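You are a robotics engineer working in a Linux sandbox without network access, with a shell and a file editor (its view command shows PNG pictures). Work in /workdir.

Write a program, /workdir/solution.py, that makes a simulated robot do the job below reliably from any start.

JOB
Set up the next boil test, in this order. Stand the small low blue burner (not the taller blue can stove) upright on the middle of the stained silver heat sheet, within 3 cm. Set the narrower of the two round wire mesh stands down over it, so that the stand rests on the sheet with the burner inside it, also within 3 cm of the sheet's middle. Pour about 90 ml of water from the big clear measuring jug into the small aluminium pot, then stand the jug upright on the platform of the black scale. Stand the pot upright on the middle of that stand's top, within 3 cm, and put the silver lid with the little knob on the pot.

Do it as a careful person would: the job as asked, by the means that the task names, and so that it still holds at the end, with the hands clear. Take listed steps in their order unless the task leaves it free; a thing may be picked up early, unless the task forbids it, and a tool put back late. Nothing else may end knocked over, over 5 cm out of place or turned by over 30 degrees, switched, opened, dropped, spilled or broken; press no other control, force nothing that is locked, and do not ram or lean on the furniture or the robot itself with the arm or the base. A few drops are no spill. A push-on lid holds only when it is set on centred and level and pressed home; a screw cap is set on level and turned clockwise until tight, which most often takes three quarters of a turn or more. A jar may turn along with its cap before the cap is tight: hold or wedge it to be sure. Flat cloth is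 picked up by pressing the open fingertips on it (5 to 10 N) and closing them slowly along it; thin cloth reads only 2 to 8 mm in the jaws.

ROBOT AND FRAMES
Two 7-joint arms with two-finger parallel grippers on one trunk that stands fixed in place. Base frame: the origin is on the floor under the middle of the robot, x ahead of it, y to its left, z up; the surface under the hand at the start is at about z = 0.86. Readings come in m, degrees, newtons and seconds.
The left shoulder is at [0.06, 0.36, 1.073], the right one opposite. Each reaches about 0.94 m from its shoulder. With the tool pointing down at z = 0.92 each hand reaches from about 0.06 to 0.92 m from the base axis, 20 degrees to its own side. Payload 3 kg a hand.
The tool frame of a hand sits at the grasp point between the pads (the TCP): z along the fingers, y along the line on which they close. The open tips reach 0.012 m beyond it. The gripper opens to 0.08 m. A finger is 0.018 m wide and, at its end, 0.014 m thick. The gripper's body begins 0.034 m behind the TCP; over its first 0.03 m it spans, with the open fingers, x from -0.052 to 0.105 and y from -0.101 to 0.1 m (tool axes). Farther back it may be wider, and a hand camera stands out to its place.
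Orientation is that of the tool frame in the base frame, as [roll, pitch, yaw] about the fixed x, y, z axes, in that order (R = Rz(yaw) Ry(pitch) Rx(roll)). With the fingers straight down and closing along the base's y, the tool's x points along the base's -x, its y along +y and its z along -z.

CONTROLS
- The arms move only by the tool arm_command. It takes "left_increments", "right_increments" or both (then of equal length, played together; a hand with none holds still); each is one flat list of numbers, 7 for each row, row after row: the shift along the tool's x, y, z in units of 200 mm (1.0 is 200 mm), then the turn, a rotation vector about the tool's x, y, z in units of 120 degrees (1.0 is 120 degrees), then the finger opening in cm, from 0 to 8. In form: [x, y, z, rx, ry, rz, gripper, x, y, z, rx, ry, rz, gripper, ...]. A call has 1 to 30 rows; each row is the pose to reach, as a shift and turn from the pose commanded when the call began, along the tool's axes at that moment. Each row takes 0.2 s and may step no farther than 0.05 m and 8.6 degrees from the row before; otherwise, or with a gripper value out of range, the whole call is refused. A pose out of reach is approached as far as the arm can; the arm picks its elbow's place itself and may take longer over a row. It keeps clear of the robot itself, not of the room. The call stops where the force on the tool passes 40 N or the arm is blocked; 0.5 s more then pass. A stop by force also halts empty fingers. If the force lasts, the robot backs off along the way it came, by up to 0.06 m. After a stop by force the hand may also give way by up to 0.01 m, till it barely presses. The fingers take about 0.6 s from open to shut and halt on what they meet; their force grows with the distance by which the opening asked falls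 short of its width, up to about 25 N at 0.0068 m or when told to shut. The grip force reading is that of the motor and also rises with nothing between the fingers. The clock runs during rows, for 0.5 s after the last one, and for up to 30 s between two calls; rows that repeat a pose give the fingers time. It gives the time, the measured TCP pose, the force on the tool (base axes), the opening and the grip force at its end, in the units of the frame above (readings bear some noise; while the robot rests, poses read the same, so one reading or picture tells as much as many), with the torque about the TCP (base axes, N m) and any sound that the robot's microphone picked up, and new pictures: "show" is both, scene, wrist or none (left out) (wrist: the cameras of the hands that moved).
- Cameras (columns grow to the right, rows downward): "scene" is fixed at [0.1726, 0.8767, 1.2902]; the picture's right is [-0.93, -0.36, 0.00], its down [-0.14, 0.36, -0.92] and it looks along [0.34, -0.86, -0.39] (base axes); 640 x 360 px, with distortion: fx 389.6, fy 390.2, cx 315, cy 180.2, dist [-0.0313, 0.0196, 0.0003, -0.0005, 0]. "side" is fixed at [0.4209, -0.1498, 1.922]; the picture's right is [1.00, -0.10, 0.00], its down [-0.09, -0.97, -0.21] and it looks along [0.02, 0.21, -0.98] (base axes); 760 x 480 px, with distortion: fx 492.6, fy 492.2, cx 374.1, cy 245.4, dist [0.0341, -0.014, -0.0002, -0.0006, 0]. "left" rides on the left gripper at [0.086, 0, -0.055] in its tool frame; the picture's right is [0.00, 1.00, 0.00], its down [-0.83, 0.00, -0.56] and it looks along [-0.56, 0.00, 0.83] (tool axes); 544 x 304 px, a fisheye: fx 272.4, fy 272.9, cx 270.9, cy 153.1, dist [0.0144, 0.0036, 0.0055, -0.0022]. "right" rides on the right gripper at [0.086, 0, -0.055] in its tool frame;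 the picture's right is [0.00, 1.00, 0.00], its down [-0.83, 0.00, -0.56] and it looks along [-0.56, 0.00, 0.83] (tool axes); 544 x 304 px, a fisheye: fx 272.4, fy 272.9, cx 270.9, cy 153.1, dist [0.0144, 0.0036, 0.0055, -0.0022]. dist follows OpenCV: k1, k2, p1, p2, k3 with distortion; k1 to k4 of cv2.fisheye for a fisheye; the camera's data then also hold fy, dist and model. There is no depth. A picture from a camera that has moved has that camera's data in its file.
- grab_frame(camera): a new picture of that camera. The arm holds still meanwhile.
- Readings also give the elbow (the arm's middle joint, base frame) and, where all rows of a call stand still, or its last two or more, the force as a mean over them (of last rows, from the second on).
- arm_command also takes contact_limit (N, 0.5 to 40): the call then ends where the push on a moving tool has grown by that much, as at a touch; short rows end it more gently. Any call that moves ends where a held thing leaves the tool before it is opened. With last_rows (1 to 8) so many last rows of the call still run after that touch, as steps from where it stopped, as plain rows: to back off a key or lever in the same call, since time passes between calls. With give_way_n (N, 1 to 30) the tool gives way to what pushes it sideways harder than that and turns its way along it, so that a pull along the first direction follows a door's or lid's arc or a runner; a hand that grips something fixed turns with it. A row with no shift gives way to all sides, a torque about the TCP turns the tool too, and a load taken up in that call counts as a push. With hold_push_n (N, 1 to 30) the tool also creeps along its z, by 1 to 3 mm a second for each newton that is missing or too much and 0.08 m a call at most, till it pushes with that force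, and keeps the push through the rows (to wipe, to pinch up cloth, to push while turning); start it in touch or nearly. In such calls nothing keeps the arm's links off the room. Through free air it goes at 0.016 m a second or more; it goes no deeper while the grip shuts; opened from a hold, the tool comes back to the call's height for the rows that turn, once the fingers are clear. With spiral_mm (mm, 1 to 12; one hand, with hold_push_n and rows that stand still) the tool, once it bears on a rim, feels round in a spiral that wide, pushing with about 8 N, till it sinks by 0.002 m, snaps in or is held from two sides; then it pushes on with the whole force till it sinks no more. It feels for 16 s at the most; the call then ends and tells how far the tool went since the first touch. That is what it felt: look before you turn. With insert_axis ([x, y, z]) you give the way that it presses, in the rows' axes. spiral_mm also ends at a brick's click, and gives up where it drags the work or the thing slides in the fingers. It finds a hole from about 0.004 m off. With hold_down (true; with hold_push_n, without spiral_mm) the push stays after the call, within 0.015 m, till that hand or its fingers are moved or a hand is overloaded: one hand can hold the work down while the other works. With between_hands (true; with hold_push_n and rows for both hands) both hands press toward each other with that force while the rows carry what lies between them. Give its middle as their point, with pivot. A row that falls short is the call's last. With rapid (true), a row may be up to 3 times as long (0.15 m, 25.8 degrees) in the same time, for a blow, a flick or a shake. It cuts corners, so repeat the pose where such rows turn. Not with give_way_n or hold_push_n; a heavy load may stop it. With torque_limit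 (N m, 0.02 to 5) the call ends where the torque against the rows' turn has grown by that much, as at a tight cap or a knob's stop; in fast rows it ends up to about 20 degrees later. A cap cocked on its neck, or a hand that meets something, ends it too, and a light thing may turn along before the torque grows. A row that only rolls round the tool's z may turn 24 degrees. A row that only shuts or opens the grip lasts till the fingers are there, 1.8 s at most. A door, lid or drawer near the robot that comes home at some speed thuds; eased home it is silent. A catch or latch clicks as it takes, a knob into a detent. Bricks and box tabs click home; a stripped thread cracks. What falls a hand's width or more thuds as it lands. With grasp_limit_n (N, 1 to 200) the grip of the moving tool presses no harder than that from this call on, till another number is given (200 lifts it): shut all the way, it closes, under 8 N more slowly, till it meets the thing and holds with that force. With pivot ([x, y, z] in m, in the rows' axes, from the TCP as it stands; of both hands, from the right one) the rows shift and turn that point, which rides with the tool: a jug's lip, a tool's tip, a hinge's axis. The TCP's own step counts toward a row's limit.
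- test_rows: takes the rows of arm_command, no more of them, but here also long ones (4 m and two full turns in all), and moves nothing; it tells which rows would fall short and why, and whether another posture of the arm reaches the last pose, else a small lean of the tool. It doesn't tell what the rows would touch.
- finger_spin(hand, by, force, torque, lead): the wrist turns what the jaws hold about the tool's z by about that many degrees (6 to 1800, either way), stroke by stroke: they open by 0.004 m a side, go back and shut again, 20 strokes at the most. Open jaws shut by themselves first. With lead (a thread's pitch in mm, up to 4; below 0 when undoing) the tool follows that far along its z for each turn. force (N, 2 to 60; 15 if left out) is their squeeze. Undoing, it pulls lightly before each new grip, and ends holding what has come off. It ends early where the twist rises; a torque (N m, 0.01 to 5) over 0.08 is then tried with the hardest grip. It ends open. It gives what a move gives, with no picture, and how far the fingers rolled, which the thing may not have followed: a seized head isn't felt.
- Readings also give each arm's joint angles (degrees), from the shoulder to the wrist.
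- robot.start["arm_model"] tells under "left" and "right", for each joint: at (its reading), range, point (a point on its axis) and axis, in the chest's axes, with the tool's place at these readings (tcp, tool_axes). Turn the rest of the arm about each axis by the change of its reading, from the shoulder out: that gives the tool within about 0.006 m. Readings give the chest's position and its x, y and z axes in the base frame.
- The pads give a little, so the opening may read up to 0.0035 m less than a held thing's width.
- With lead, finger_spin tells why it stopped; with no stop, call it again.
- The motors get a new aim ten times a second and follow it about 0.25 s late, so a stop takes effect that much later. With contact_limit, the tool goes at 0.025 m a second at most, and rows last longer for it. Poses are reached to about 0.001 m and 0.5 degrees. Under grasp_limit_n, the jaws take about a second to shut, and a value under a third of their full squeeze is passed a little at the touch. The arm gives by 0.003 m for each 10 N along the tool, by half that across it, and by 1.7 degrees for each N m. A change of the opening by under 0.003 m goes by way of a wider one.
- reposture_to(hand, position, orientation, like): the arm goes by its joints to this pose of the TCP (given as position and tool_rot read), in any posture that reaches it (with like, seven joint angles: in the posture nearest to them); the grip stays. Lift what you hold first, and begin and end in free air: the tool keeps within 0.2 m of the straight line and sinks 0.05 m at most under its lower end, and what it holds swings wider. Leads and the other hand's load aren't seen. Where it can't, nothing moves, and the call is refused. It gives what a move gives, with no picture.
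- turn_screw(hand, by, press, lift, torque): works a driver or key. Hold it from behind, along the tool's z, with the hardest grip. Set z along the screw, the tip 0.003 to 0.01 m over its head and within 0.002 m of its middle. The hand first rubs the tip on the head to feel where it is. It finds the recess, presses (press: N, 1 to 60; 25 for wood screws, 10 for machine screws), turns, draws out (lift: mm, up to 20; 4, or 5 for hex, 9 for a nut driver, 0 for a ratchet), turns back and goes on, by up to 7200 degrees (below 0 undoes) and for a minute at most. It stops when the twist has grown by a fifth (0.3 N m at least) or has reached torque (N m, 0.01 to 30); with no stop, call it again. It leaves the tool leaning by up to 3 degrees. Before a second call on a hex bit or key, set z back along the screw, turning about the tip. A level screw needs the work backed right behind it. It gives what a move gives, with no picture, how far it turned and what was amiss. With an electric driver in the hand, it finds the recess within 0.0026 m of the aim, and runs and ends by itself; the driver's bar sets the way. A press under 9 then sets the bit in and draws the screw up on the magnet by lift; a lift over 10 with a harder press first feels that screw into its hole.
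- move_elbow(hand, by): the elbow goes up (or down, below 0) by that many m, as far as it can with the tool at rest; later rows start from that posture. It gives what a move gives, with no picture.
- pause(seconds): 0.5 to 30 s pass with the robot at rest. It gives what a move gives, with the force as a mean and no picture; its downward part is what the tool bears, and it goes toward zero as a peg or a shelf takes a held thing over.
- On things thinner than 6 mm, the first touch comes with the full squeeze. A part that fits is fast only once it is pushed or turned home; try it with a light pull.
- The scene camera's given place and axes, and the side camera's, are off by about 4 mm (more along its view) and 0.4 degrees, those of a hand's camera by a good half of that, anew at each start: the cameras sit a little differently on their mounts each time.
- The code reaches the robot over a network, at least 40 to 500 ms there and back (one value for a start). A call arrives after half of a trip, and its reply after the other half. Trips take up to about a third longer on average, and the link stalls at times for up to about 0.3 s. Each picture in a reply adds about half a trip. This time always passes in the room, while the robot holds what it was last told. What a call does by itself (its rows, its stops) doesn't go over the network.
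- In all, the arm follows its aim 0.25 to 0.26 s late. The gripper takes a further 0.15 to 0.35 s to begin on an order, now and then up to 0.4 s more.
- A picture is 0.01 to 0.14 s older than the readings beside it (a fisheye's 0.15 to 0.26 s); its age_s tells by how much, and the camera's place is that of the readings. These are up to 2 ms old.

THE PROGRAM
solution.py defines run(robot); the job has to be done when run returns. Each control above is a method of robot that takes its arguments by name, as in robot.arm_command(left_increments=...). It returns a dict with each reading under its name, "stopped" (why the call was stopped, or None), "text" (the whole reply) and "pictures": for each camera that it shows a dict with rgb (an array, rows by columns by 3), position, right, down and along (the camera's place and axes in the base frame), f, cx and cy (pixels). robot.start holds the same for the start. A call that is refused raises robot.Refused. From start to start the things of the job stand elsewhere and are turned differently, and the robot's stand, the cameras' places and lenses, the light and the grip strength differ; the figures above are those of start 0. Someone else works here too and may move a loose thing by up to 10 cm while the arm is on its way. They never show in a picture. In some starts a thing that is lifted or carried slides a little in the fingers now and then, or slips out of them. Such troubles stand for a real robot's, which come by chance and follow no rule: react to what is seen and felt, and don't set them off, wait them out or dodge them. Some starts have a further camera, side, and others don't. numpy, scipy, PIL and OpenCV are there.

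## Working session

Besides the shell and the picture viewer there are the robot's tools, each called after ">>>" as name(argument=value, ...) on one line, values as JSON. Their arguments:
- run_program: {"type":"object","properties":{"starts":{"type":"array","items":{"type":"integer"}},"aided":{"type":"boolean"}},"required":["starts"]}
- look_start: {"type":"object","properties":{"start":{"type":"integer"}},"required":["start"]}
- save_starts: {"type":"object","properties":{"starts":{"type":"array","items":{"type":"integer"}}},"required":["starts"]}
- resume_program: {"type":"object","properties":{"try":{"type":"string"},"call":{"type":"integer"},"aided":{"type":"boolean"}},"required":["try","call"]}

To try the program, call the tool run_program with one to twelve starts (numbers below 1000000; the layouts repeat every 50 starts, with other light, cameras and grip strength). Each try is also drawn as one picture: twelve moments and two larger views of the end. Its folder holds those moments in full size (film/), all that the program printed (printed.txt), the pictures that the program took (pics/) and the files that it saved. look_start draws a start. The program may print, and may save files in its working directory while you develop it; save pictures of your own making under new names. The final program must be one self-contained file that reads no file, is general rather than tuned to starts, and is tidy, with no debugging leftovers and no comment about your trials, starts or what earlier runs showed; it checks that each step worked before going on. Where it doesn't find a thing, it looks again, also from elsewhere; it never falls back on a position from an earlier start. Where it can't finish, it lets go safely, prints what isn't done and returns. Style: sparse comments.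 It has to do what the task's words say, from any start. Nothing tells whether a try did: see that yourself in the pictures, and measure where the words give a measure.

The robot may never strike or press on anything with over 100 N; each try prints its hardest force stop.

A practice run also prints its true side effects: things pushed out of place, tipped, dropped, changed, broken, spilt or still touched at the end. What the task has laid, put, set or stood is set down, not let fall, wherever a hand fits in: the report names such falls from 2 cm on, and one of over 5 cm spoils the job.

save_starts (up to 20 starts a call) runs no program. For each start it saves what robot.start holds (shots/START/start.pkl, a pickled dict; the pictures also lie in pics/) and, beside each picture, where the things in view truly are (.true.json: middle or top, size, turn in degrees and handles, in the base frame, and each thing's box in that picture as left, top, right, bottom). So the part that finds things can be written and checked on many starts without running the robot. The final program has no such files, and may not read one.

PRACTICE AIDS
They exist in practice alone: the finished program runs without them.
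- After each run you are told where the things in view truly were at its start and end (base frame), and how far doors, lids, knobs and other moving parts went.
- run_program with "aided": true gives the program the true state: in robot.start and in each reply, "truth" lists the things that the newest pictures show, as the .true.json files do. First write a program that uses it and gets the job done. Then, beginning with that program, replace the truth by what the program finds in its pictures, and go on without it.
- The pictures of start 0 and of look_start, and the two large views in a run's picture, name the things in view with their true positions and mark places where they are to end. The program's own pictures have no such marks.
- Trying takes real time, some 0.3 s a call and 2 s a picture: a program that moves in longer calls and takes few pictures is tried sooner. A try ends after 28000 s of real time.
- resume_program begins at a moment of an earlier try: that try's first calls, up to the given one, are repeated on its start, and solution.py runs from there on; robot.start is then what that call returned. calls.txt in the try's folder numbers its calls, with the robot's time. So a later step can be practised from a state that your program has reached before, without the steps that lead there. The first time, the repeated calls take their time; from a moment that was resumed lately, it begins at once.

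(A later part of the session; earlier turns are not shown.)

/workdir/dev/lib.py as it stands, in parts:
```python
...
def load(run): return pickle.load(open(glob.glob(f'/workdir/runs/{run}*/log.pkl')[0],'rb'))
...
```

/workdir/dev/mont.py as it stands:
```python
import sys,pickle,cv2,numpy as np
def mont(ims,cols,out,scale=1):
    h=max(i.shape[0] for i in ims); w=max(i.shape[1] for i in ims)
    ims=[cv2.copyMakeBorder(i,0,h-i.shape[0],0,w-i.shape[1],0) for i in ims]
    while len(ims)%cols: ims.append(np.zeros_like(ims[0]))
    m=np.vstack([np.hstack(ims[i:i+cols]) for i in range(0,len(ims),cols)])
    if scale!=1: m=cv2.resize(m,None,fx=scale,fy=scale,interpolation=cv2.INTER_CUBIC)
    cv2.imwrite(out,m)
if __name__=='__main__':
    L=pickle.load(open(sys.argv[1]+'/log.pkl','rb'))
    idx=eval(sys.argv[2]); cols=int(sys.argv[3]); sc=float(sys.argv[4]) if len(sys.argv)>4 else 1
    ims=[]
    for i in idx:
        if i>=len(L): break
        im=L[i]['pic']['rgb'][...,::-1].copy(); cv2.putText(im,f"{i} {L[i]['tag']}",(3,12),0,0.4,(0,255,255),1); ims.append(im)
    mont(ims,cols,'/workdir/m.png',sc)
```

>>> run_program(starts=[38,14,23,21,15,22,34,35], aided=true)

```text
start 38: the program ran to its end; ended at 45 s after 29 calls; force stops 0; side effects: none; picture: runs/013_start38/film.png
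truly, at the start (base frame, m): small blue burner middle [0.486, 0.241, 0.871], turned -2.0 degrees; aluminium heat sheet middle [0.694, 0.18, 0.861], turned -90.0 degrees; small mesh pot stand middle [0.739, 0.218, 0.88], turned -62.0 degrees; water jug middle [0.409, -0.089, 0.932], turned 102.0 degrees; aluminium pot middle [0.711, 0.113, 0.891], turned -90.0 degrees; scale platform top [0.512, -0.27, 0.878], turned -90.0 degrees; small mesh pot stand top top [0.739, 0.218, 0.898], turned -90.0 degrees; aluminium pot lid middle [0.349, 0.118, 0.87], turned -45.0 degrees; scale power button middle [0.432, -0.227, 0.876], slid to -0.0 (shut 0.0, open 0.002); white bottle cap middle [0.74, -0.195, 0.867], turned -90.0 degrees; black digital scale middle [0.49, -0.27, 0.869], turned -90.0 degrees; thermometer probe middle [0.856, 0.072, 0.981], turned -90.0 degrees; enamel mug middle [0.7, -0.32, 0.9], turned -120.0 degrees; kit bin lid middle [0.939, -0.075, 1.023], turned to -0.0 degrees (shut 0.0, open 110.0); scale tare button middle [0.432, -0.313, 0.876], slid to -0.0 (shut 0.0, open 0.002); teaspoon middle [0.605, -0.35, 0.867], turned -87.0 degrees
truly, at the end (base frame, m): small blue burner middle [0.486, 0.241, 0.871], turned -2.0 degrees; aluminium heat sheet middle [0.694, 0.18, 0.861], turned -90.0 degrees; small mesh pot stand middle [0.739, 0.218, 0.88], turned -62.0 degrees; water jug middle [0.409, -0.089, 0.932], turned 102.0 degrees; aluminium pot middle [0.711, 0.113, 0.891], turned -90.0 degrees; scale platform top [0.512, -0.27, 0.878], turned -90.0 degrees; small mesh pot stand top top [0.739, 0.218, 0.898], turned -90.0 degrees; aluminium pot lid middle [0.349, 0.118, 0.87], turned -45.0 degrees; scale tare button middle [0.432, -0.313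, 0.876], slid to -0.0 (shut 0.0, open 0.002); black digital scale middle [0.49, -0.27, 0.869], turned -90.0 degrees; scale power button middle [0.432, -0.227, 0.876], slid to -0.0 (shut 0.0, open 0.002); teaspoon middle [0.605, -0.35, 0.867], turned -87.0 degrees; sponge middle [0.64, -0.515, 0.876]; enamel mug middle [0.7, -0.32, 0.9], turned -120.0 degrees
truly, parts that move: scale power button slides from 0 (shut) to 2 (open) mm: -0 at the start, -0 to -0 on the way, -0 at the end; kit bin lid turns from 0 (shut) to 110 (open) degrees: -0 at the start, -0 to -0 on the way, -0 at the end; scale tare button slides from 0 (shut) to 2 (open) mm: -0 at the start, -0 to -0 on the way, -0 at the end

start 14: the program ran to its end; ended at 52 s after 29 calls; force stops 0; side effects: none; picture: runs/013_start14/film.png
truly, at the start (base frame, m): small blue burner middle [0.445, 0.298, 0.871], turned 120.0 degrees; aluminium heat sheet middle [0.744, 0.23, 0.861], turned -90.0 degrees; small mesh pot stand middle [0.789, 0.268, 0.88], turned -62.0 degrees; water jug middle [0.529, -0.069, 0.932], turned -175.0 degrees; aluminium pot middle [0.761, 0.163, 0.891], turned -90.0 degrees; scale platform top [0.562, -0.22, 0.878], turned -90.0 degrees; small mesh pot stand top top [0.789, 0.268, 0.898], turned -90.0 degrees; aluminium pot lid middle [0.403, 0.461, 0.87], turned -93.0 degrees; scale power button middle [0.482, -0.177, 0.876], slid to -0.0 (shut 0.0, open 0.002); black digital scale middle [0.54, -0.22, 0.869], turned -90.0 degrees; scale tare button middle [0.482, -0.263, 0.876], slid to -0.0 (shut 0.0, open 0.002); square mesh trivet middle [0.745, 0.495, 0.861], turned -82.0 degrees
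truly, at the end (base frame, m): small blue burner middle [0.445, 0.298, 0.871], turned 120.0 degrees; aluminium heat sheet middle [0.744, 0.23, 0.861], turned -90.0 degrees; small mesh pot stand middle [0.789, 0.268, 0.88], turned -62.0 degrees; water jug middle [0.529, -0.069, 0.932], turned -175.0 degrees; aluminium pot middle [0.761, 0.163, 0.891], turned -90.0 degrees; scale platform top [0.562, -0.22, 0.878], turned -90.0 degrees; small mesh pot stand top top [0.789, 0.268, 0.898], turned -90.0 degrees; aluminium pot lid middle [0.403, 0.461, 0.87], turned -93.0 degrees; scale tare button middle [0.482, -0.263, 0.876], slid to -0.0 (shut 0.0, open 0.002); square mesh trivet middle [0.745, 0.495, 0.861], turned -82.0 degrees; lighter trigger middle [0.667, 0.69, 0.881], slid to -0.0 (shut 0.0, open 0.003); green long lighter middle [0.669, 0.663, 0.87], turned -86.0 degrees; scale power button middle [0.482, -0.177, 0.876], slid to -0.0 (shut 0.0, open 0.002); black digital scale middle [0.54, -0.22, 0.869], turned -90.0 degrees; teaspoon middle [0.655, -0.3, 0.867], turned -87.0 degrees; sponge middle [0.69, -0.465, 0.876]
truly, parts that move: scale power button slides from 0 (shut) to 2 (open) mm: -0 at the start, -0 to -0 on the way, -0 at the end; scale tare button slides from 0 (shut) to 2 (open) mm: -0 at the start, -0 to -0 on the way, -0 at the end; thermometer power button slides from 0 (shut) to 2 (open) mm: -0 at the start, -0 to -0 on the way, -0 at the end; lighter trigger slides from 0 (shut) to 3 (open) mm: -0 at the start, -0 to -0 on the way, -0 at the end

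start 23: the program ran to its end; ended at 58 s after 31 calls; force stops 0; side effects: none; picture: runs/013_start23/film.png
truly, at the start (base frame, m): small blue burner middle [0.357, 0.262, 0.871], turned 85.0 degrees; aluminium heat sheet middle [0.644, 0.23, 0.861], turned -90.0 degrees; small mesh pot stand middle [0.689, 0.268, 0.88], turned -62.0 degrees; water jug middle [0.376, 0.046, 0.932], turned -107.0 degrees; aluminium pot middle [0.661, 0.163, 0.891], turned -90.0 degrees; scale platform top [0.462, -0.22, 0.878], turned -90.0 degrees; small mesh pot stand top top [0.689, 0.268, 0.898], turned -90.0 degrees; aluminium pot lid middle [0.404, 0.469, 0.87], turned 50.0 degrees; scale power button middle [0.382, -0.177, 0.876], slid to -0.0 (shut 0.0, open 0.002); black digital scale middle [0.44, -0.22, 0.869], turned -90.0 degrees; scale tare button middle [0.382, -0.263, 0.876], slid to -0.0 (shut 0.0, open 0.002); enamel mug middle [0.65, -0.27, 0.9], turned -120.0 degrees; white bottle cap middle [0.69, -0.145, 0.867], turned -90.0 degrees; square mesh trivet middle [0.645, 0.495, 0.861], turned -82.0 degrees; thermometer probe middle [0.806, 0.122, 0.981], turned -90.0 degrees
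truly, at the end (base frame, m): small blue burner middle [0.357, 0.262, 0.871], turned 85.0 degrees; aluminium heat sheet middle [0.644, 0.23, 0.861], turned -90.0 degrees; small mesh pot stand middle [0.689, 0.268, 0.88], turned -62.0 degrees; water jug middle [0.376, 0.046, 0.932], turned -107.0 degrees; aluminium pot middle [0.661, 0.163, 0.891], turned -90.0 degrees; scale platform top [0.462, -0.22, 0.878], turned -90.0 degrees; small mesh pot stand top top [0.689, 0.268, 0.898], turned -90.0 degrees; aluminium pot lid middle [0.404, 0.469, 0.87], turned 50.0 degrees; square mesh trivet middle [0.645, 0.495, 0.861], turned -82.0 degrees; lighter trigger middle [0.567, 0.69, 0.881], slid to -0.0 (shut 0.0, open 0.003); green long lighter middle [0.569, 0.663, 0.87], turned -86.0 degrees; scale tare button middle [0.382, -0.263, 0.876], slid to -0.0 (shut 0.0, open 0.002); small measuring cup middle [0.745, 0.505, 0.88], turned -70.0 degrees; stopwatch start button middle [0.667, 0.692, 0.878], slid to -0.0 (shut 0.0, open 0.002); sponge middle [0.59, -0.465, 0.876]; teaspoon middle [0.555, -0.3, 0.867], turned -87.0 degrees
truly, parts that move: scale power button slides from 0 (shut) to 2 (open) mm: -0 at the start, -0 to -0 on the way, -0 at the end; scale tare button slides from 0 (shut) to 2 (open) mm: -0 at the start, -0 to -0 on the way, -0 at the end; lighter trigger slides from 0 (shut) to 3 (open) mm: -0 at the start, -0 to -0 on the way, -0 at the end; stopwatch start button slides from 0 (shut) to 2 (open) mm: -0 at the start, -0 to -0 on the way, -0 at the end

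start 21: the program ran to its end; ended at 54 s after 31 calls; force stops 1, the hardest at 40 N; side effects: none; picture: runs/013_start21/film.png
truly, at the start (base frame, m): small blue burner middle [0.355, 0.279, 0.871], turned 80.0 degrees; aluminium heat sheet middle [0.694, 0.229, 0.861], turned -90.0 degrees; small mesh pot stand middle [0.739, 0.268, 0.88], turned -62.0 degrees; water jug middle [0.415, 0.089, 0.932], turned -94.0 degrees; aluminium pot middle [0.711, 0.163, 0.891], turned -90.0 degrees; scale platform top [0.512, -0.22, 0.878], turned -90.0 degrees; small mesh pot stand top top [0.739, 0.268, 0.898], turned -90.0 degrees; aluminium pot lid middle [0.514, 0.395, 0.87], turned 3.0 degrees; enamel mug middle [0.7, -0.27, 0.9], turned -120.0 degrees; white bottle cap middle [0.74, -0.145, 0.867], turned -90.0 degrees; kit bin lid middle [0.938, -0.025, 1.023], turned to -0.0 degrees (shut 0.0, open 110.0); thermometer probe middle [0.856, 0.122, 0.981], turned -90.0 degrees; black digital scale middle [0.49, -0.22, 0.869], turned -90.0 degrees; scale power button middle [0.432, -0.177, 0.876], slid to -0.0 (shut 0.0, open 0.002); thermometer power button middle [0.847, -0.185, 0.888], slid to -0.0 (shut 0.0, open 0.002); teaspoon middle [0.605, -0.3, 0.867], turned -87.0 degrees
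truly, at the end (base frame, m): small blue burner middle [0.355, 0.279, 0.871], turned 80.0 degrees; aluminium heat sheet middle [0.694, 0.229, 0.861], turned -90.0 degrees; small mesh pot stand middle [0.739, 0.268, 0.88], turned -62.0 degrees; water jug middle [0.415, 0.089, 0.932], turned -94.0 degrees; aluminium pot middle [0.711, 0.163, 0.891], turned -90.0 degrees; scale platform top [0.512, -0.22, 0.878], turned -90.0 degrees; small mesh pot stand top top [0.739, 0.268, 0.898], turned -90.0 degrees; aluminium pot lid middle [0.514, 0.395, 0.87], turned 3.0 degrees; square mesh trivet middle [0.695, 0.495, 0.861], turned -82.0 degrees; small measuring cup middle [0.795, 0.505, 0.88], turned -70.0 degrees; flat brown burner middle [0.815, 0.335, 0.867], turned -30.0 degrees; scale tare button middle [0.432, -0.263, 0.876], slid to -0.0 (shut 0.0, open 0.002); green long lighter middle [0.619, 0.663, 0.87], turned -86.0 degrees; silver snuffer cap middle [0.849, 0.271, 0.869], turned -90.0 degrees; stopwatch start button middle [0.717, 0.691, 0.878], slid to -0.0 (shut 0.0, open 0.002); black digital scale middle [0.49, -0.22, 0.869], turned -90.0 degrees
truly, parts that move: kit bin lid turns from 0 (shut) to 110 (open) degrees: -0 at the start, -0 to -0 on the way, -0 at the end; scale power button slides from 0 (shut) to 2 (open) mm: -0 at the start, -0 to -0 on the way, -0 at the end; thermometer power button slides from 0 (shut) to 2 (open) mm: -0 at the start, -0 to -0 on the way, -0 at the end; scale tare button slides from 0 (shut) to 2 (open) mm: -0 at the start, -0 to -0 on the way, -0 at the end; stopwatch start button slides from 0 (shut) to 2 (open) mm: -0 at the start, -0 to -0 on the way, -0 at the end

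start 15: the program ran to its end; ended at 48 s after 29 calls; force stops 0; side effects: none; picture: runs/013_start15/film.png
truly, at the start (base frame, m): small blue burner middle [0.419, 0.292, 0.871], turned -127.0 degrees; aluminium heat sheet middle [0.694, 0.18, 0.861], turned -90.0 degrees; small mesh pot stand middle [0.739, 0.218, 0.88], turned -62.0 degrees; water jug middle [0.439, -0.107, 0.932], turned 19.0 degrees; aluminium pot middle [0.711, 0.113, 0.891], turned -90.0 degrees; scale platform top [0.512, -0.27, 0.878], turned -90.0 degrees; small mesh pot stand top top [0.739, 0.218, 0.898], turned -90.0 degrees; aluminium pot lid middle [0.394, 0.088, 0.87], turned -127.0 degrees; square mesh trivet middle [0.695, 0.445, 0.861], turned -82.0 degrees; scale power button middle [0.432, -0.227, 0.876], slid to -0.0 (shut 0.0, open 0.002); black digital scale middle [0.49, -0.27, 0.869], turned -90.0 degrees; white bottle cap middle [0.74, -0.195, 0.867], turned -90.0 degrees; enamel mug middle [0.7, -0.32, 0.9], turned -120.0 degrees; small measuring cup middle [0.795, 0.455, 0.88], turned -70.0 degrees; scale tare button middle [0.432, -0.313, 0.876], slid to -0.0 (shut 0.0, open 0.002); lighter trigger middle [0.617, 0.64, 0.881], slid to -0.0 (shut 0.0, open 0.003)
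truly, at the end (base frame, m): small blue burner middle [0.419, 0.292, 0.871], turned -127.0 degrees; aluminium heat sheet middle [0.694, 0.18, 0.861], turned -90.0 degrees; small mesh pot stand middle [0.739, 0.218, 0.88], turned -62.0 degrees; water jug middle [0.439, -0.107, 0.932], turned 19.0 degrees; aluminium pot middle [0.711, 0.113, 0.891], turned -90.0 degrees; scale platform top [0.512, -0.27, 0.878], turned -90.0 degrees; small mesh pot stand top top [0.739, 0.218, 0.898], turned -90.0 degrees; aluminium pot lid middle [0.394, 0.088, 0.87], turned -127.0 degrees; scale tare button middle [0.432, -0.313, 0.876], slid to -0.0 (shut 0.0, open 0.002); scale power button middle [0.432, -0.227, 0.876], slid to -0.0 (shut 0.0, open 0.002); black digital scale middle [0.49, -0.27, 0.869], turned -90.0 degrees; teaspoon middle [0.605, -0.35, 0.867], turned -87.0 degrees; sponge middle [0.64, -0.515, 0.876]; enamel mug middle [0.7, -0.32, 0.9], turned -120.0 degrees
truly, parts that move: scale power button slides from 0 (shut) to 2 (open) mm: -0 at the start, -0 to -0 on the way, -0 at the end; scale tare button slides from 0 (shut) to 2 (open) mm: -0 at the start, -0 to -0 on the way, -0 at the end; lighter trigger slides from 0 (shut) to 3 (open) mm: -0 at the start, -0 to -0 on the way, -0 at the end

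start 22: the program ran to its end; ended at 61 s after 32 calls; force stops 0; side effects: none; picture: runs/013_start22/film.png
truly, at the start (base frame, m): small blue burner middle [0.248, 0.128, 0.871], turned 56.0 degrees; aluminium heat sheet middle [0.594, 0.079, 0.861], turned -90.0 degrees; small mesh pot stand middle [0.639, 0.118, 0.88], turned -62.0 degrees; water jug middle [0.36, -0.071, 0.932], turned -81.0 degrees; aluminium pot middle [0.611, 0.013, 0.891], turned -90.0 degrees; scale platform top [0.412, -0.37, 0.878], turned -90.0 degrees; small mesh pot stand top top [0.639, 0.118, 0.898], turned -90.0 degrees; aluminium pot lid middle [0.398, 0.222, 0.87], turned -179.0 degrees; kit bin lid middle [0.838, -0.175, 1.023], turned to -0.0 degrees (shut 0.0, open 110.0); thermometer probe middle [0.756, -0.028, 0.981], turned -90.0 degrees; white bottle cap middle [0.64, -0.295, 0.867], turned -90.0 degrees; thermometer power button middle [0.747, -0.335, 0.888], slid to -0.0 (shut 0.0, open 0.002); enamel mug middle [0.6, -0.42, 0.9], turned -120.0 degrees; braided probe lead middle [0.763, -0.038, 0.937]; green fuel cap middle [0.775, 0.435, 0.984], turned -75.0 degrees; dark weighing dish middle [0.753, -0.132, 0.875], turned -90.0 degrees
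truly, at the end (base frame, m): small blue burner middle [0.248, 0.128, 0.871], turned 56.0 degrees; aluminium heat sheet middle [0.594, 0.079, 0.861], turned -90.0 degrees; small mesh pot stand middle [0.639, 0.118, 0.88], turned -62.0 degrees; water jug middle [0.36, -0.071, 0.932], turned -81.0 degrees; aluminium pot middle [0.611, 0.013, 0.891], turned -90.0 degrees; scale platform top [0.412, -0.37, 0.878], turned -90.0 degrees; small mesh pot stand top top [0.639, 0.118, 0.898], turned -90.0 degrees; aluminium pot lid middle [0.398, 0.222, 0.87], turned -179.0 degrees; square mesh trivet middle [0.595, 0.345, 0.861], turned -82.0 degrees; scale tare button middle [0.332, -0.413, 0.876], slid to -0.0 (shut 0.0, open 0.002); black digital scale middle [0.39, -0.37, 0.869], turned -90.0 degrees; scale power button middle [0.332, -0.327, 0.876], slid to -0.0 (shut 0.0, open 0.002); teaspoon middle [0.505, -0.45, 0.867], turned -87.0 degrees; flat brown burner middle [0.715, 0.185, 0.867], turned -30.0 degrees; small measuring cup middle [0.695, 0.355, 0.88], turned -70.0 degrees; lighter trigger middle [0.517, 0.54, 0.881], slid to -0.0 (shut 0.0, open 0.003)
truly, parts that move: kit bin lid turns from 0 (shut) to 110 (open) degrees: -0 at the start, -0 to -0 on the way, -0 at the end; thermometer power button slides from 0 (shut) to 2 (open) mm: -0 at the start, -0 to -0 on the way, -0 at the end; lantern switch knob turns from 0 (shut) to 60 (open) degrees: 0 at the start, 0 to 0 on the way, 0 at the end; scale power button slides from 0 (shut) to 2 (open) mm: -0 at the start, -0 to -0 on the way, -0 at the end; scale tare button slides from 0 (shut) to 2 (open) mm: -0 at the start, -0 to -0 on the way, -0 at the end; lighter trigger slides from 0 (shut) to 3 (open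) mm: -0 at the start, -0 to -0 on the way, -0 at the end

start 34: the program ran to its end; ended at 55 s after 29 calls; force stops 0; side effects: none; picture: runs/013_start34/film.png
truly, at the start (base frame, m): small blue burner middle [0.473, 0.028, 0.871], turned -6.0 degrees; aluminium heat sheet middle [0.644, 0.18, 0.861], turned -90.0 degrees; small mesh pot stand middle [0.689, 0.218, 0.88], turned -62.0 degrees; water jug middle [0.336, -0.005, 0.932], turned 72.0 degrees; aluminium pot middle [0.661, 0.113, 0.891], turned -90.0 degrees; scale platform top [0.462, -0.27, 0.878], turned -90.0 degrees; small mesh pot stand top top [0.689, 0.218, 0.898], turned -90.0 degrees; aluminium pot lid middle [0.457, 0.198, 0.87], turned -77.0 degrees; black digital scale middle [0.44, -0.27, 0.869], turned -90.0 degrees; scale power button middle [0.382, -0.227, 0.876], slid to -0.0 (shut 0.0, open 0.002); enamel mug middle [0.65, -0.32, 0.9], turned -120.0 degrees; white bottle cap middle [0.69, -0.195, 0.867], turned -90.0 degrees; scale tare button middle [0.382, -0.313, 0.876], slid to -0.0 (shut 0.0, open 0.002); teaspoon middle [0.555, -0.35, 0.867], turned -87.0 degrees; thermometer power button middle [0.797, -0.235, 0.888], slid to -0.0 (shut 0.0, open 0.002); thermometer probe middle [0.806, 0.072, 0.981], turned -90.0 degrees
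truly, at the end (base frame, m): small blue burner middle [0.473, 0.028, 0.871], turned -6.0 degrees; aluminium heat sheet middle [0.644, 0.18, 0.861], turned -90.0 degrees; small mesh pot stand middle [0.689, 0.218, 0.88], turned -62.0 degrees; water jug middle [0.336, -0.005, 0.932], turned 72.0 degrees; aluminium pot middle [0.661, 0.113, 0.891], turned -90.0 degrees; scale platform top [0.462, -0.27, 0.878], turned -90.0 degrees; small mesh pot stand top top [0.689, 0.218, 0.898], turned -90.0 degrees; aluminium pot lid middle [0.457, 0.198, 0.87], turned -77.0 degrees; scale tare button middle [0.382, -0.313, 0.876], slid to -0.0 (shut 0.0, open 0.002); square mesh trivet middle [0.645, 0.445, 0.861], turned -82.0 degrees; flat brown burner middle [0.765, 0.285, 0.867], turned -30.0 degrees; black digital scale middle [0.44, -0.27, 0.869], turned -90.0 degrees; scale power button middle [0.382, -0.227, 0.876], slid to -0.0 (shut 0.0, open 0.002); teaspoon middle [0.555, -0.35, 0.867], turned -87.0 degrees; silver snuffer cap middle [0.799, 0.221, 0.869], turned -90.0 degrees; clear water bottle middle [0.802, 0.079, 0.958], turned -90.0 degrees
truly, parts that move: scale power button slides from 0 (shut) to 2 (open) mm: -0 at the start, -0 to -0 on the way, -0 at the end; scale tare button slides from 0 (shut) to 2 (open) mm: -0 at the start, -0 to -0 on the way, -0 at the end; thermometer power button slides from 0 (shut) to 2 (open) mm: -0 at the start, -0 to -0 on the way, -0 at the end

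start 35: the program ran to its end; ended at 49 s after 31 calls; force stops 0; side effects: none; picture: runs/013_start35/film.png
truly, at the start (base frame, m): small blue burner middle [0.421, 0.154, 0.871], turned -93.0 degrees; aluminium heat sheet middle [0.744, 0.229, 0.861], turned -90.0 degrees; small mesh pot stand middle [0.789, 0.268, 0.88], turned -62.0 degrees; water jug middle [0.534, 0.075, 0.932], turned 98.0 degrees; aluminium pot middle [0.761, 0.163, 0.891], turned -90.0 degrees; scale platform top [0.562, -0.22, 0.878], turned -90.0 degrees; small mesh pot stand top top [0.789, 0.268, 0.898], turned -90.0 degrees; aluminium pot lid middle [0.399, 0.239, 0.87], turned 159.0 degrees; scale power button middle [0.482, -0.177, 0.876], slid to -0.0 (shut 0.0, open 0.002); black digital scale middle [0.54, -0.22, 0.869], turned -90.0 degrees; white bottle cap middle [0.79, -0.145, 0.867], turned -90.0 degrees; enamel mug middle [0.75, -0.27, 0.9], turned -120.0 degrees; scale tare button middle [0.482, -0.263, 0.876], slid to -0.0 (shut 0.0, open 0.002); teaspoon middle [0.655, -0.3, 0.867], turned -87.0 degrees; thermometer probe middle [0.906, 0.122, 0.981], turned -90.0 degrees; kit bin lid middle [0.988, -0.025, 1.023], turned to -0.0 degrees (shut 0.0, open 110.0)
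truly, at the end (base frame, m): small blue burner middle [0.421, 0.154, 0.871], turned -93.0 degrees; aluminium heat sheet middle [0.744, 0.229, 0.861], turned -90.0 degrees; small mesh pot stand middle [0.789, 0.268, 0.88], turned -62.0 degrees; water jug middle [0.534, 0.075, 0.932], turned 98.0 degrees; aluminium pot middle [0.761, 0.163, 0.891], turned -90.0 degrees; scale platform top [0.562, -0.22, 0.878], turned -90.0 degrees; small mesh pot stand top top [0.789, 0.268, 0.898], turned -90.0 degrees; aluminium pot lid middle [0.399, 0.239, 0.87], turned 159.0 degrees; scale tare button middle [0.482, -0.263, 0.876], slid to -0.0 (shut 0.0, open 0.002); scale power button middle [0.482, -0.177, 0.876], slid to -0.0 (shut 0.0, open 0.002); black digital scale middle [0.54, -0.22, 0.869], turned -90.0 degrees; teaspoon middle [0.655, -0.3, 0.867], turned -87.0 degrees; sponge middle [0.69, -0.465, 0.876]; square mesh trivet middle [0.745, 0.495, 0.861], turned -82.0 degrees
truly, parts that move: scale power button slides from 0 (shut) to 2 (open) mm: -0 at the start, -0 to -0 on the way, -0 at the end; scale tare button slides from 0 (shut) to 2 (open) mm: -0 at the start, -0 to -0 on the way, -0 at the end; kit bin lid turns from 0 (shut) to 110 (open) degrees: -0 at the start, -0 to -0 on the way, -0 at the end
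```

```bash
cd /workdir; for d in runs/013*; do echo $d; cat $d/dbg.txt | cut -c1-250; done; python3 - <<'E'
import pickle,glob,numpy as np
C=pickle.load(open('runs/013_start21/calls.pkl','rb'))
for k,kw,r in C:
    if k=='arm_command':
        h='left' if 'left_increments' in kw else 'right'
        print(r['time'],h,len(kw[h+'_increments'])//7,r[h+'_position'],r[h+'_tool_rot'],r[h+'_joint angles'],r['stopped'] and r['stopped'][:40], r[h+'_wrist_force'] if r['stopped'] else '')
import re
seen=set()
for f in glob.glob('runs/01[23]*/calls.pkl'):
    for k,kw,r in pickle.load(open(f,'rb')):
        for line in r['text'].split('\n'):
            if not re.match(r'(left_|right_|time|chest)',line):
                key=re.sub(r'[-\d.]+','#',line)[:70]
                if key not in seen: seen.add(key); print(f[5:16],r.get('time'),line[:330])
E
```

```text
runs/013_start14
51/70 end
runs/013_start15
48/61 end
runs/013_start21
16/22 STOP stopped in row 13 (right hand): the force on the tool passed its limit at 40 N (the readings are from after the stop) (hand on the other arm); the commanded pose is now the measured one
54/73 end
runs/013_start22
61/71 end
runs/013_start23
57/69 end
runs/013_start34
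54/76 end
runs/013_start35
49/62 end
runs/013_start38
45/66 end
2.7 right 10 [0.359, -0.1695, 1.1996] [-179.8, -5.9, 179.8] [22.1, -33.9, 6.6, 131.1, 6.2, 88.0, 27.1] None 
5.0 left 8 [0.3483, 0.2511, 1.1683] [-179.9, -6.1, 180.0] [6.5, -42.9, 9.5, 141.2, 7.9, 87.3, 12.4] None 
8.7 right 12 [0.4876, -0.2105, 1.0832] [-179.9, -10.2, -120.1] [26.3, -12.2, -4.3, 129.0, -7.6, 71.4, -34.8] None 
12.5 right 14 [0.4287, 0.1028, 1.1299] [179.9, -27.8, -179.8] [37.0, 19.1, 9.2, 83.7, 16.8, 97.1, 45.2] None 
16.0 right 30 [0.4291, 0.0731, 1.1015] [178.8, -20.4, -121.9] [37.5, 16.5, 14.6, 90.1, -4.9, 94.4, -5.0] stopped in row 13 (right hand): the forc [-0.6, 1.2, -0.7]
20.7 right 17 [0.3819, -0.4209, 1.1579] [179.5, 0.3, -179.8] [6.2, -44.1, -13.1, 144.2, -8.8, 79.0, -1.8] None 
23.8 left 12 [0.6504, 0.2208, 1.0404] [179.2, -7.3, 177.6] [3.7, 16.0, 10.4, 100.8, -2.3, 70.8, 12.4] None 
27.6 left 14 [0.6878, 0.2675, 1.019] [179.8, -8.0, 100.1] [-3.5, 19.6, 15.7, 100.2, -14.2, 64.4, -61.9] None 
29.8 left 6 [0.738, 0.268, 0.9576] [-180.0, 0.1, 118.0] [-3.7, 30.7, 13.7, 93.0, -8.1, 57.2, -49.4] None 
36.1 left 13 [0.7052, 0.1627, 0.9636] [-179.7, 0.0, -169.8] [13.1, 27.9, 4.4, 95.7, -2.1, 56.4, 28.4] None 
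40.5 left 3 [0.7047, 0.1636, 0.9893] [-179.6, 0.0, -169.9] [13.0, 26.1, 4.5, 94.6, -1.9, 59.2, 28.1] None 
43.8 left 13 [0.3531, 0.2784, 0.988] [-179.9, 0.4, 120.5] [14.3, -39.2, 1.3, 167.9, 1.4, 51.2, -45.1] None 
45.3 left 4 [0.354, 0.2792, 0.9352] [-179.9, 0.3, 120.2] [14.4, -30.8, 1.1, 171.4, 1.4, 39.3, -45.5] None 
50.6 left 8 [0.5122, 0.3941, 0.941] [-179.7, 0.2, 140.2] [3.0, -4.1, -7.4, 145.0, -0.3, 39.2, -44.0] None 
013_start15 2.4 right joints allow a turn about the tool's z of: [160.0, -310.0]
013_start15 5.0 left joints allow a turn about the tool's z of: [300.0, -170.0]
013_start15 None taken
013_start21 16.0 the right forearm leant on something, up to 9 N
013_start21 16.0 stops so far: 1, the hardest at 40 N
013_start21 16.0 stopped in row 13 (right hand): the force on the tool passed its limit at 40 N (the readings are from after the stop) (hand on the other arm); the commanded pose is now the measured one
012_start1/ 30.0 stopped in row 7 (left hand): the force on the tool changed by as much as was asked; the commanded pose now lies on the row's line, as far along as the tool got
012_start1/ 154.2 right hand out of reach, approached as far as the arm can: row 13 (row 13: the arm is stretched; short by 0.009 m and 1.0 degrees)
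012_start1/ 287.2 stopped in row 3 (right hand): the force on the tool changed by as much as was asked; the commanded pose now lies on the row's line, as far along as the tool got
```

```bash
cd /workdir; python3 - <<'E'
import pickle,glob,numpy as np
for s in (22,23,35):
  C=pickle.load(open(f'runs/013_start{s}/calls.pkl','rb')); print(s)
  for k,kw,r in C[4:]:
    if k=='arm_command':
        h='left' if 'left_increments' in kw else 'right'
        print(' ',r['time'],h[0],len(kw[h+'_increments'])//7,np.round(r[h+'_position'],3).tolist(),np.round(r[h+'_tool_rot']).tolist(),np.round(r[h+'_joint angles']).astype(int).tolist(),'OUT' if 'out of reach' in r['text'] else '')
E
python3 dev/mont.py runs/013_start15 "[2,3,4,5,6,8,9,10,11]" 3 1
```

```text
22
  9.0 r 12 [0.388, -0.361, 1.083] [180.0, -10.0, -120.0] [18, -38, -12, 150, -16, 74, -46] 
  12.6 r 14 [0.371, -0.057, 1.13] [-180.0, -28.0, 180.0] [23, -8, 13, 118, 18, 94, 33] 
  19.6 r 30 [0.37, -0.128, 1.053] [-180.0, -3.0, -8.0] [47, -29, -9, 150, -8, 56, -128] 
  21.1 r 4 [0.37, -0.136, 1.046] [180.0, -0.0, 9.0] [50, -28, -14, 150, -8, 58, -147] 
  28.2 r 30 [0.38, -0.42, 1.159] [180.0, 0.0, 180.0] [-10, -43, -1, 144, 0, 79, -10] 
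  31.0 l 11 [0.554, 0.084, 1.038] [180.0, -8.0, -180.0] [13, 9, 16, 111, 1, 68, 28] 
  34.8 l 14 [0.589, 0.117, 1.021] [-180.0, -8.0, 100.0] [8, 12, 20, 111, -12, 64, -47] 
  36.9 l 6 [0.639, 0.119, 0.958] [-180.0, 0.0, 118.0] [7, 21, 17, 108, -7, 52, -35] 
  43.1 l 13 [0.606, 0.014, 0.964] [-180.0, 0.0, -170.0] [24, 24, 9, 103, -4, 54, 45] 
  47.3 l 3 [0.606, 0.014, 0.99] [-180.0, 0.0, -170.0] [24, 22, 9, 102, -4, 57, 45] 
  51.5 l 18 [0.248, 0.128, 0.989] [180.0, 0.0, 85.0] [42, -41, 10, 169, 9, 52, -51] 
  53.0 l 4 [0.247, 0.129, 0.937] [-180.0, 0.0, 85.0] [42, -33, 12, 172, 10, 41, -51] 
  58.2 l 8 [0.399, 0.223, 0.943] [-180.0, -0.0, 115.0] [20, -19, 3, 161, 1, 39, -44] 
23
  7.8 r 12 [0.439, -0.211, 1.084] [180.0, -10.0, -120.0] [31, -20, -6, 137, -8, 72, -32] 
  11.5 r 14 [0.393, 0.059, 1.129] [180.0, -28.0, 180.0] [37, 8, 8, 99, 18, 94, 43] 
  18.5 r 30 [0.356, -0.016, 1.045] [180.0, 0.0, -17.0] [48, -14, 1, 138, 0, 56, -114] 
  24.9 r 26 [0.38, -0.42, 1.16] [180.0, 0.0, -180.0] [-6, -43, -3, 144, -2, 79, -9] 
  27.8 l 11 [0.604, 0.235, 1.038] [180.0, -8.0, -180.0] [6, 8, 6, 112, 1, 68, 12] 
  31.5 l 14 [0.639, 0.268, 1.02] [-180.0, -8.0, 100.0] [2, 11, 10, 112, -11, 61, -63] 
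  33.6 l 6 [0.688, 0.268, 0.957] [180.0, 0.0, 118.0] [1, 22, 8, 106, -4, 52, -51] 
  39.9 l 13 [0.656, 0.163, 0.964] [-180.0, 0.0, -170.0] [17, 20, 2, 108, -1, 52, 29] 
  44.1 l 3 [0.655, 0.164, 0.99] [-180.0, 0.0, -170.0] [16, 18, 2, 107, 0, 55, 29] 
  47.4 l 13 [0.355, 0.26, 0.989] [180.0, -0.0, 120.0] [20, -38, -1, 166, -1, 51, -41] 
  48.9 l 4 [0.357, 0.262, 0.937] [180.0, -0.0, 120.0] [19, -29, -1, 170, -1, 39, -41] 
  54.5 l 10 [0.404, 0.469, 0.943] [180.0, -0.0, 170.0] [-7, -20, -11, 161, -6, 39, -23] 
35
  7.6 r 12 [0.54, -0.211, 1.083] [180.0, -10.0, -120.0] [25, -4, -5, 120, -7, 72, -38] 
  11.1 r 14 [0.548, 0.061, 1.13] [-180.0, -28.0, -180.0] [34, 36, 2, 56, 16, 110, 38] 
  14.2 r 8 [0.525, 0.139, 1.046] [180.0, -0.0, -172.0] [23, 28, 30, 87, -15, 69, 48] 
  18.8 r 19 [0.38, -0.42, 1.16] [180.0, 0.0, 180.0] [-6, -43, -4, 144, -2, 79, -8] 
  22.0 l 13 [0.704, 0.235, 1.039] [180.0, -8.0, 180.0] [4, 26, 8, 86, -2, 76, 12] 
  25.5 l 14 [0.74, 0.267, 1.021] [-180.0, -8.0, 100.0] [-3, 30, 16, 85, -16, 70, -63] 
  27.4 l 6 [0.789, 0.268, 0.958] [180.0, -0.0, 118.0] [-3, 41, 14, 76, -10, 64, -50] 
  33.2 l 13 [0.756, 0.162, 0.964] [180.0, 0.0, -170.0] [13, 37, 4, 80, -2, 63, 27] 
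  37.4 l 4 [0.756, 0.163, 1.033] [180.0, -0.0, -170.0] [13, 34, 4, 75, -2, 71, 27] 
  40.3 l 12 [0.42, 0.154, 1.032] [180.0, 0.0, 125.0] [18, -21, 12, 146, 5, 54, -29] 
  41.9 l 5 [0.42, 0.154, 0.936] [180.0, 0.0, 125.0] [17, -10, 13, 152, 3, 37, -27] 
  46.2 l 5 [0.399, 0.24, 0.942] [-180.0, 0.0, 120.0] [15, -20, 5, 162, 3, 39, -43] 
```

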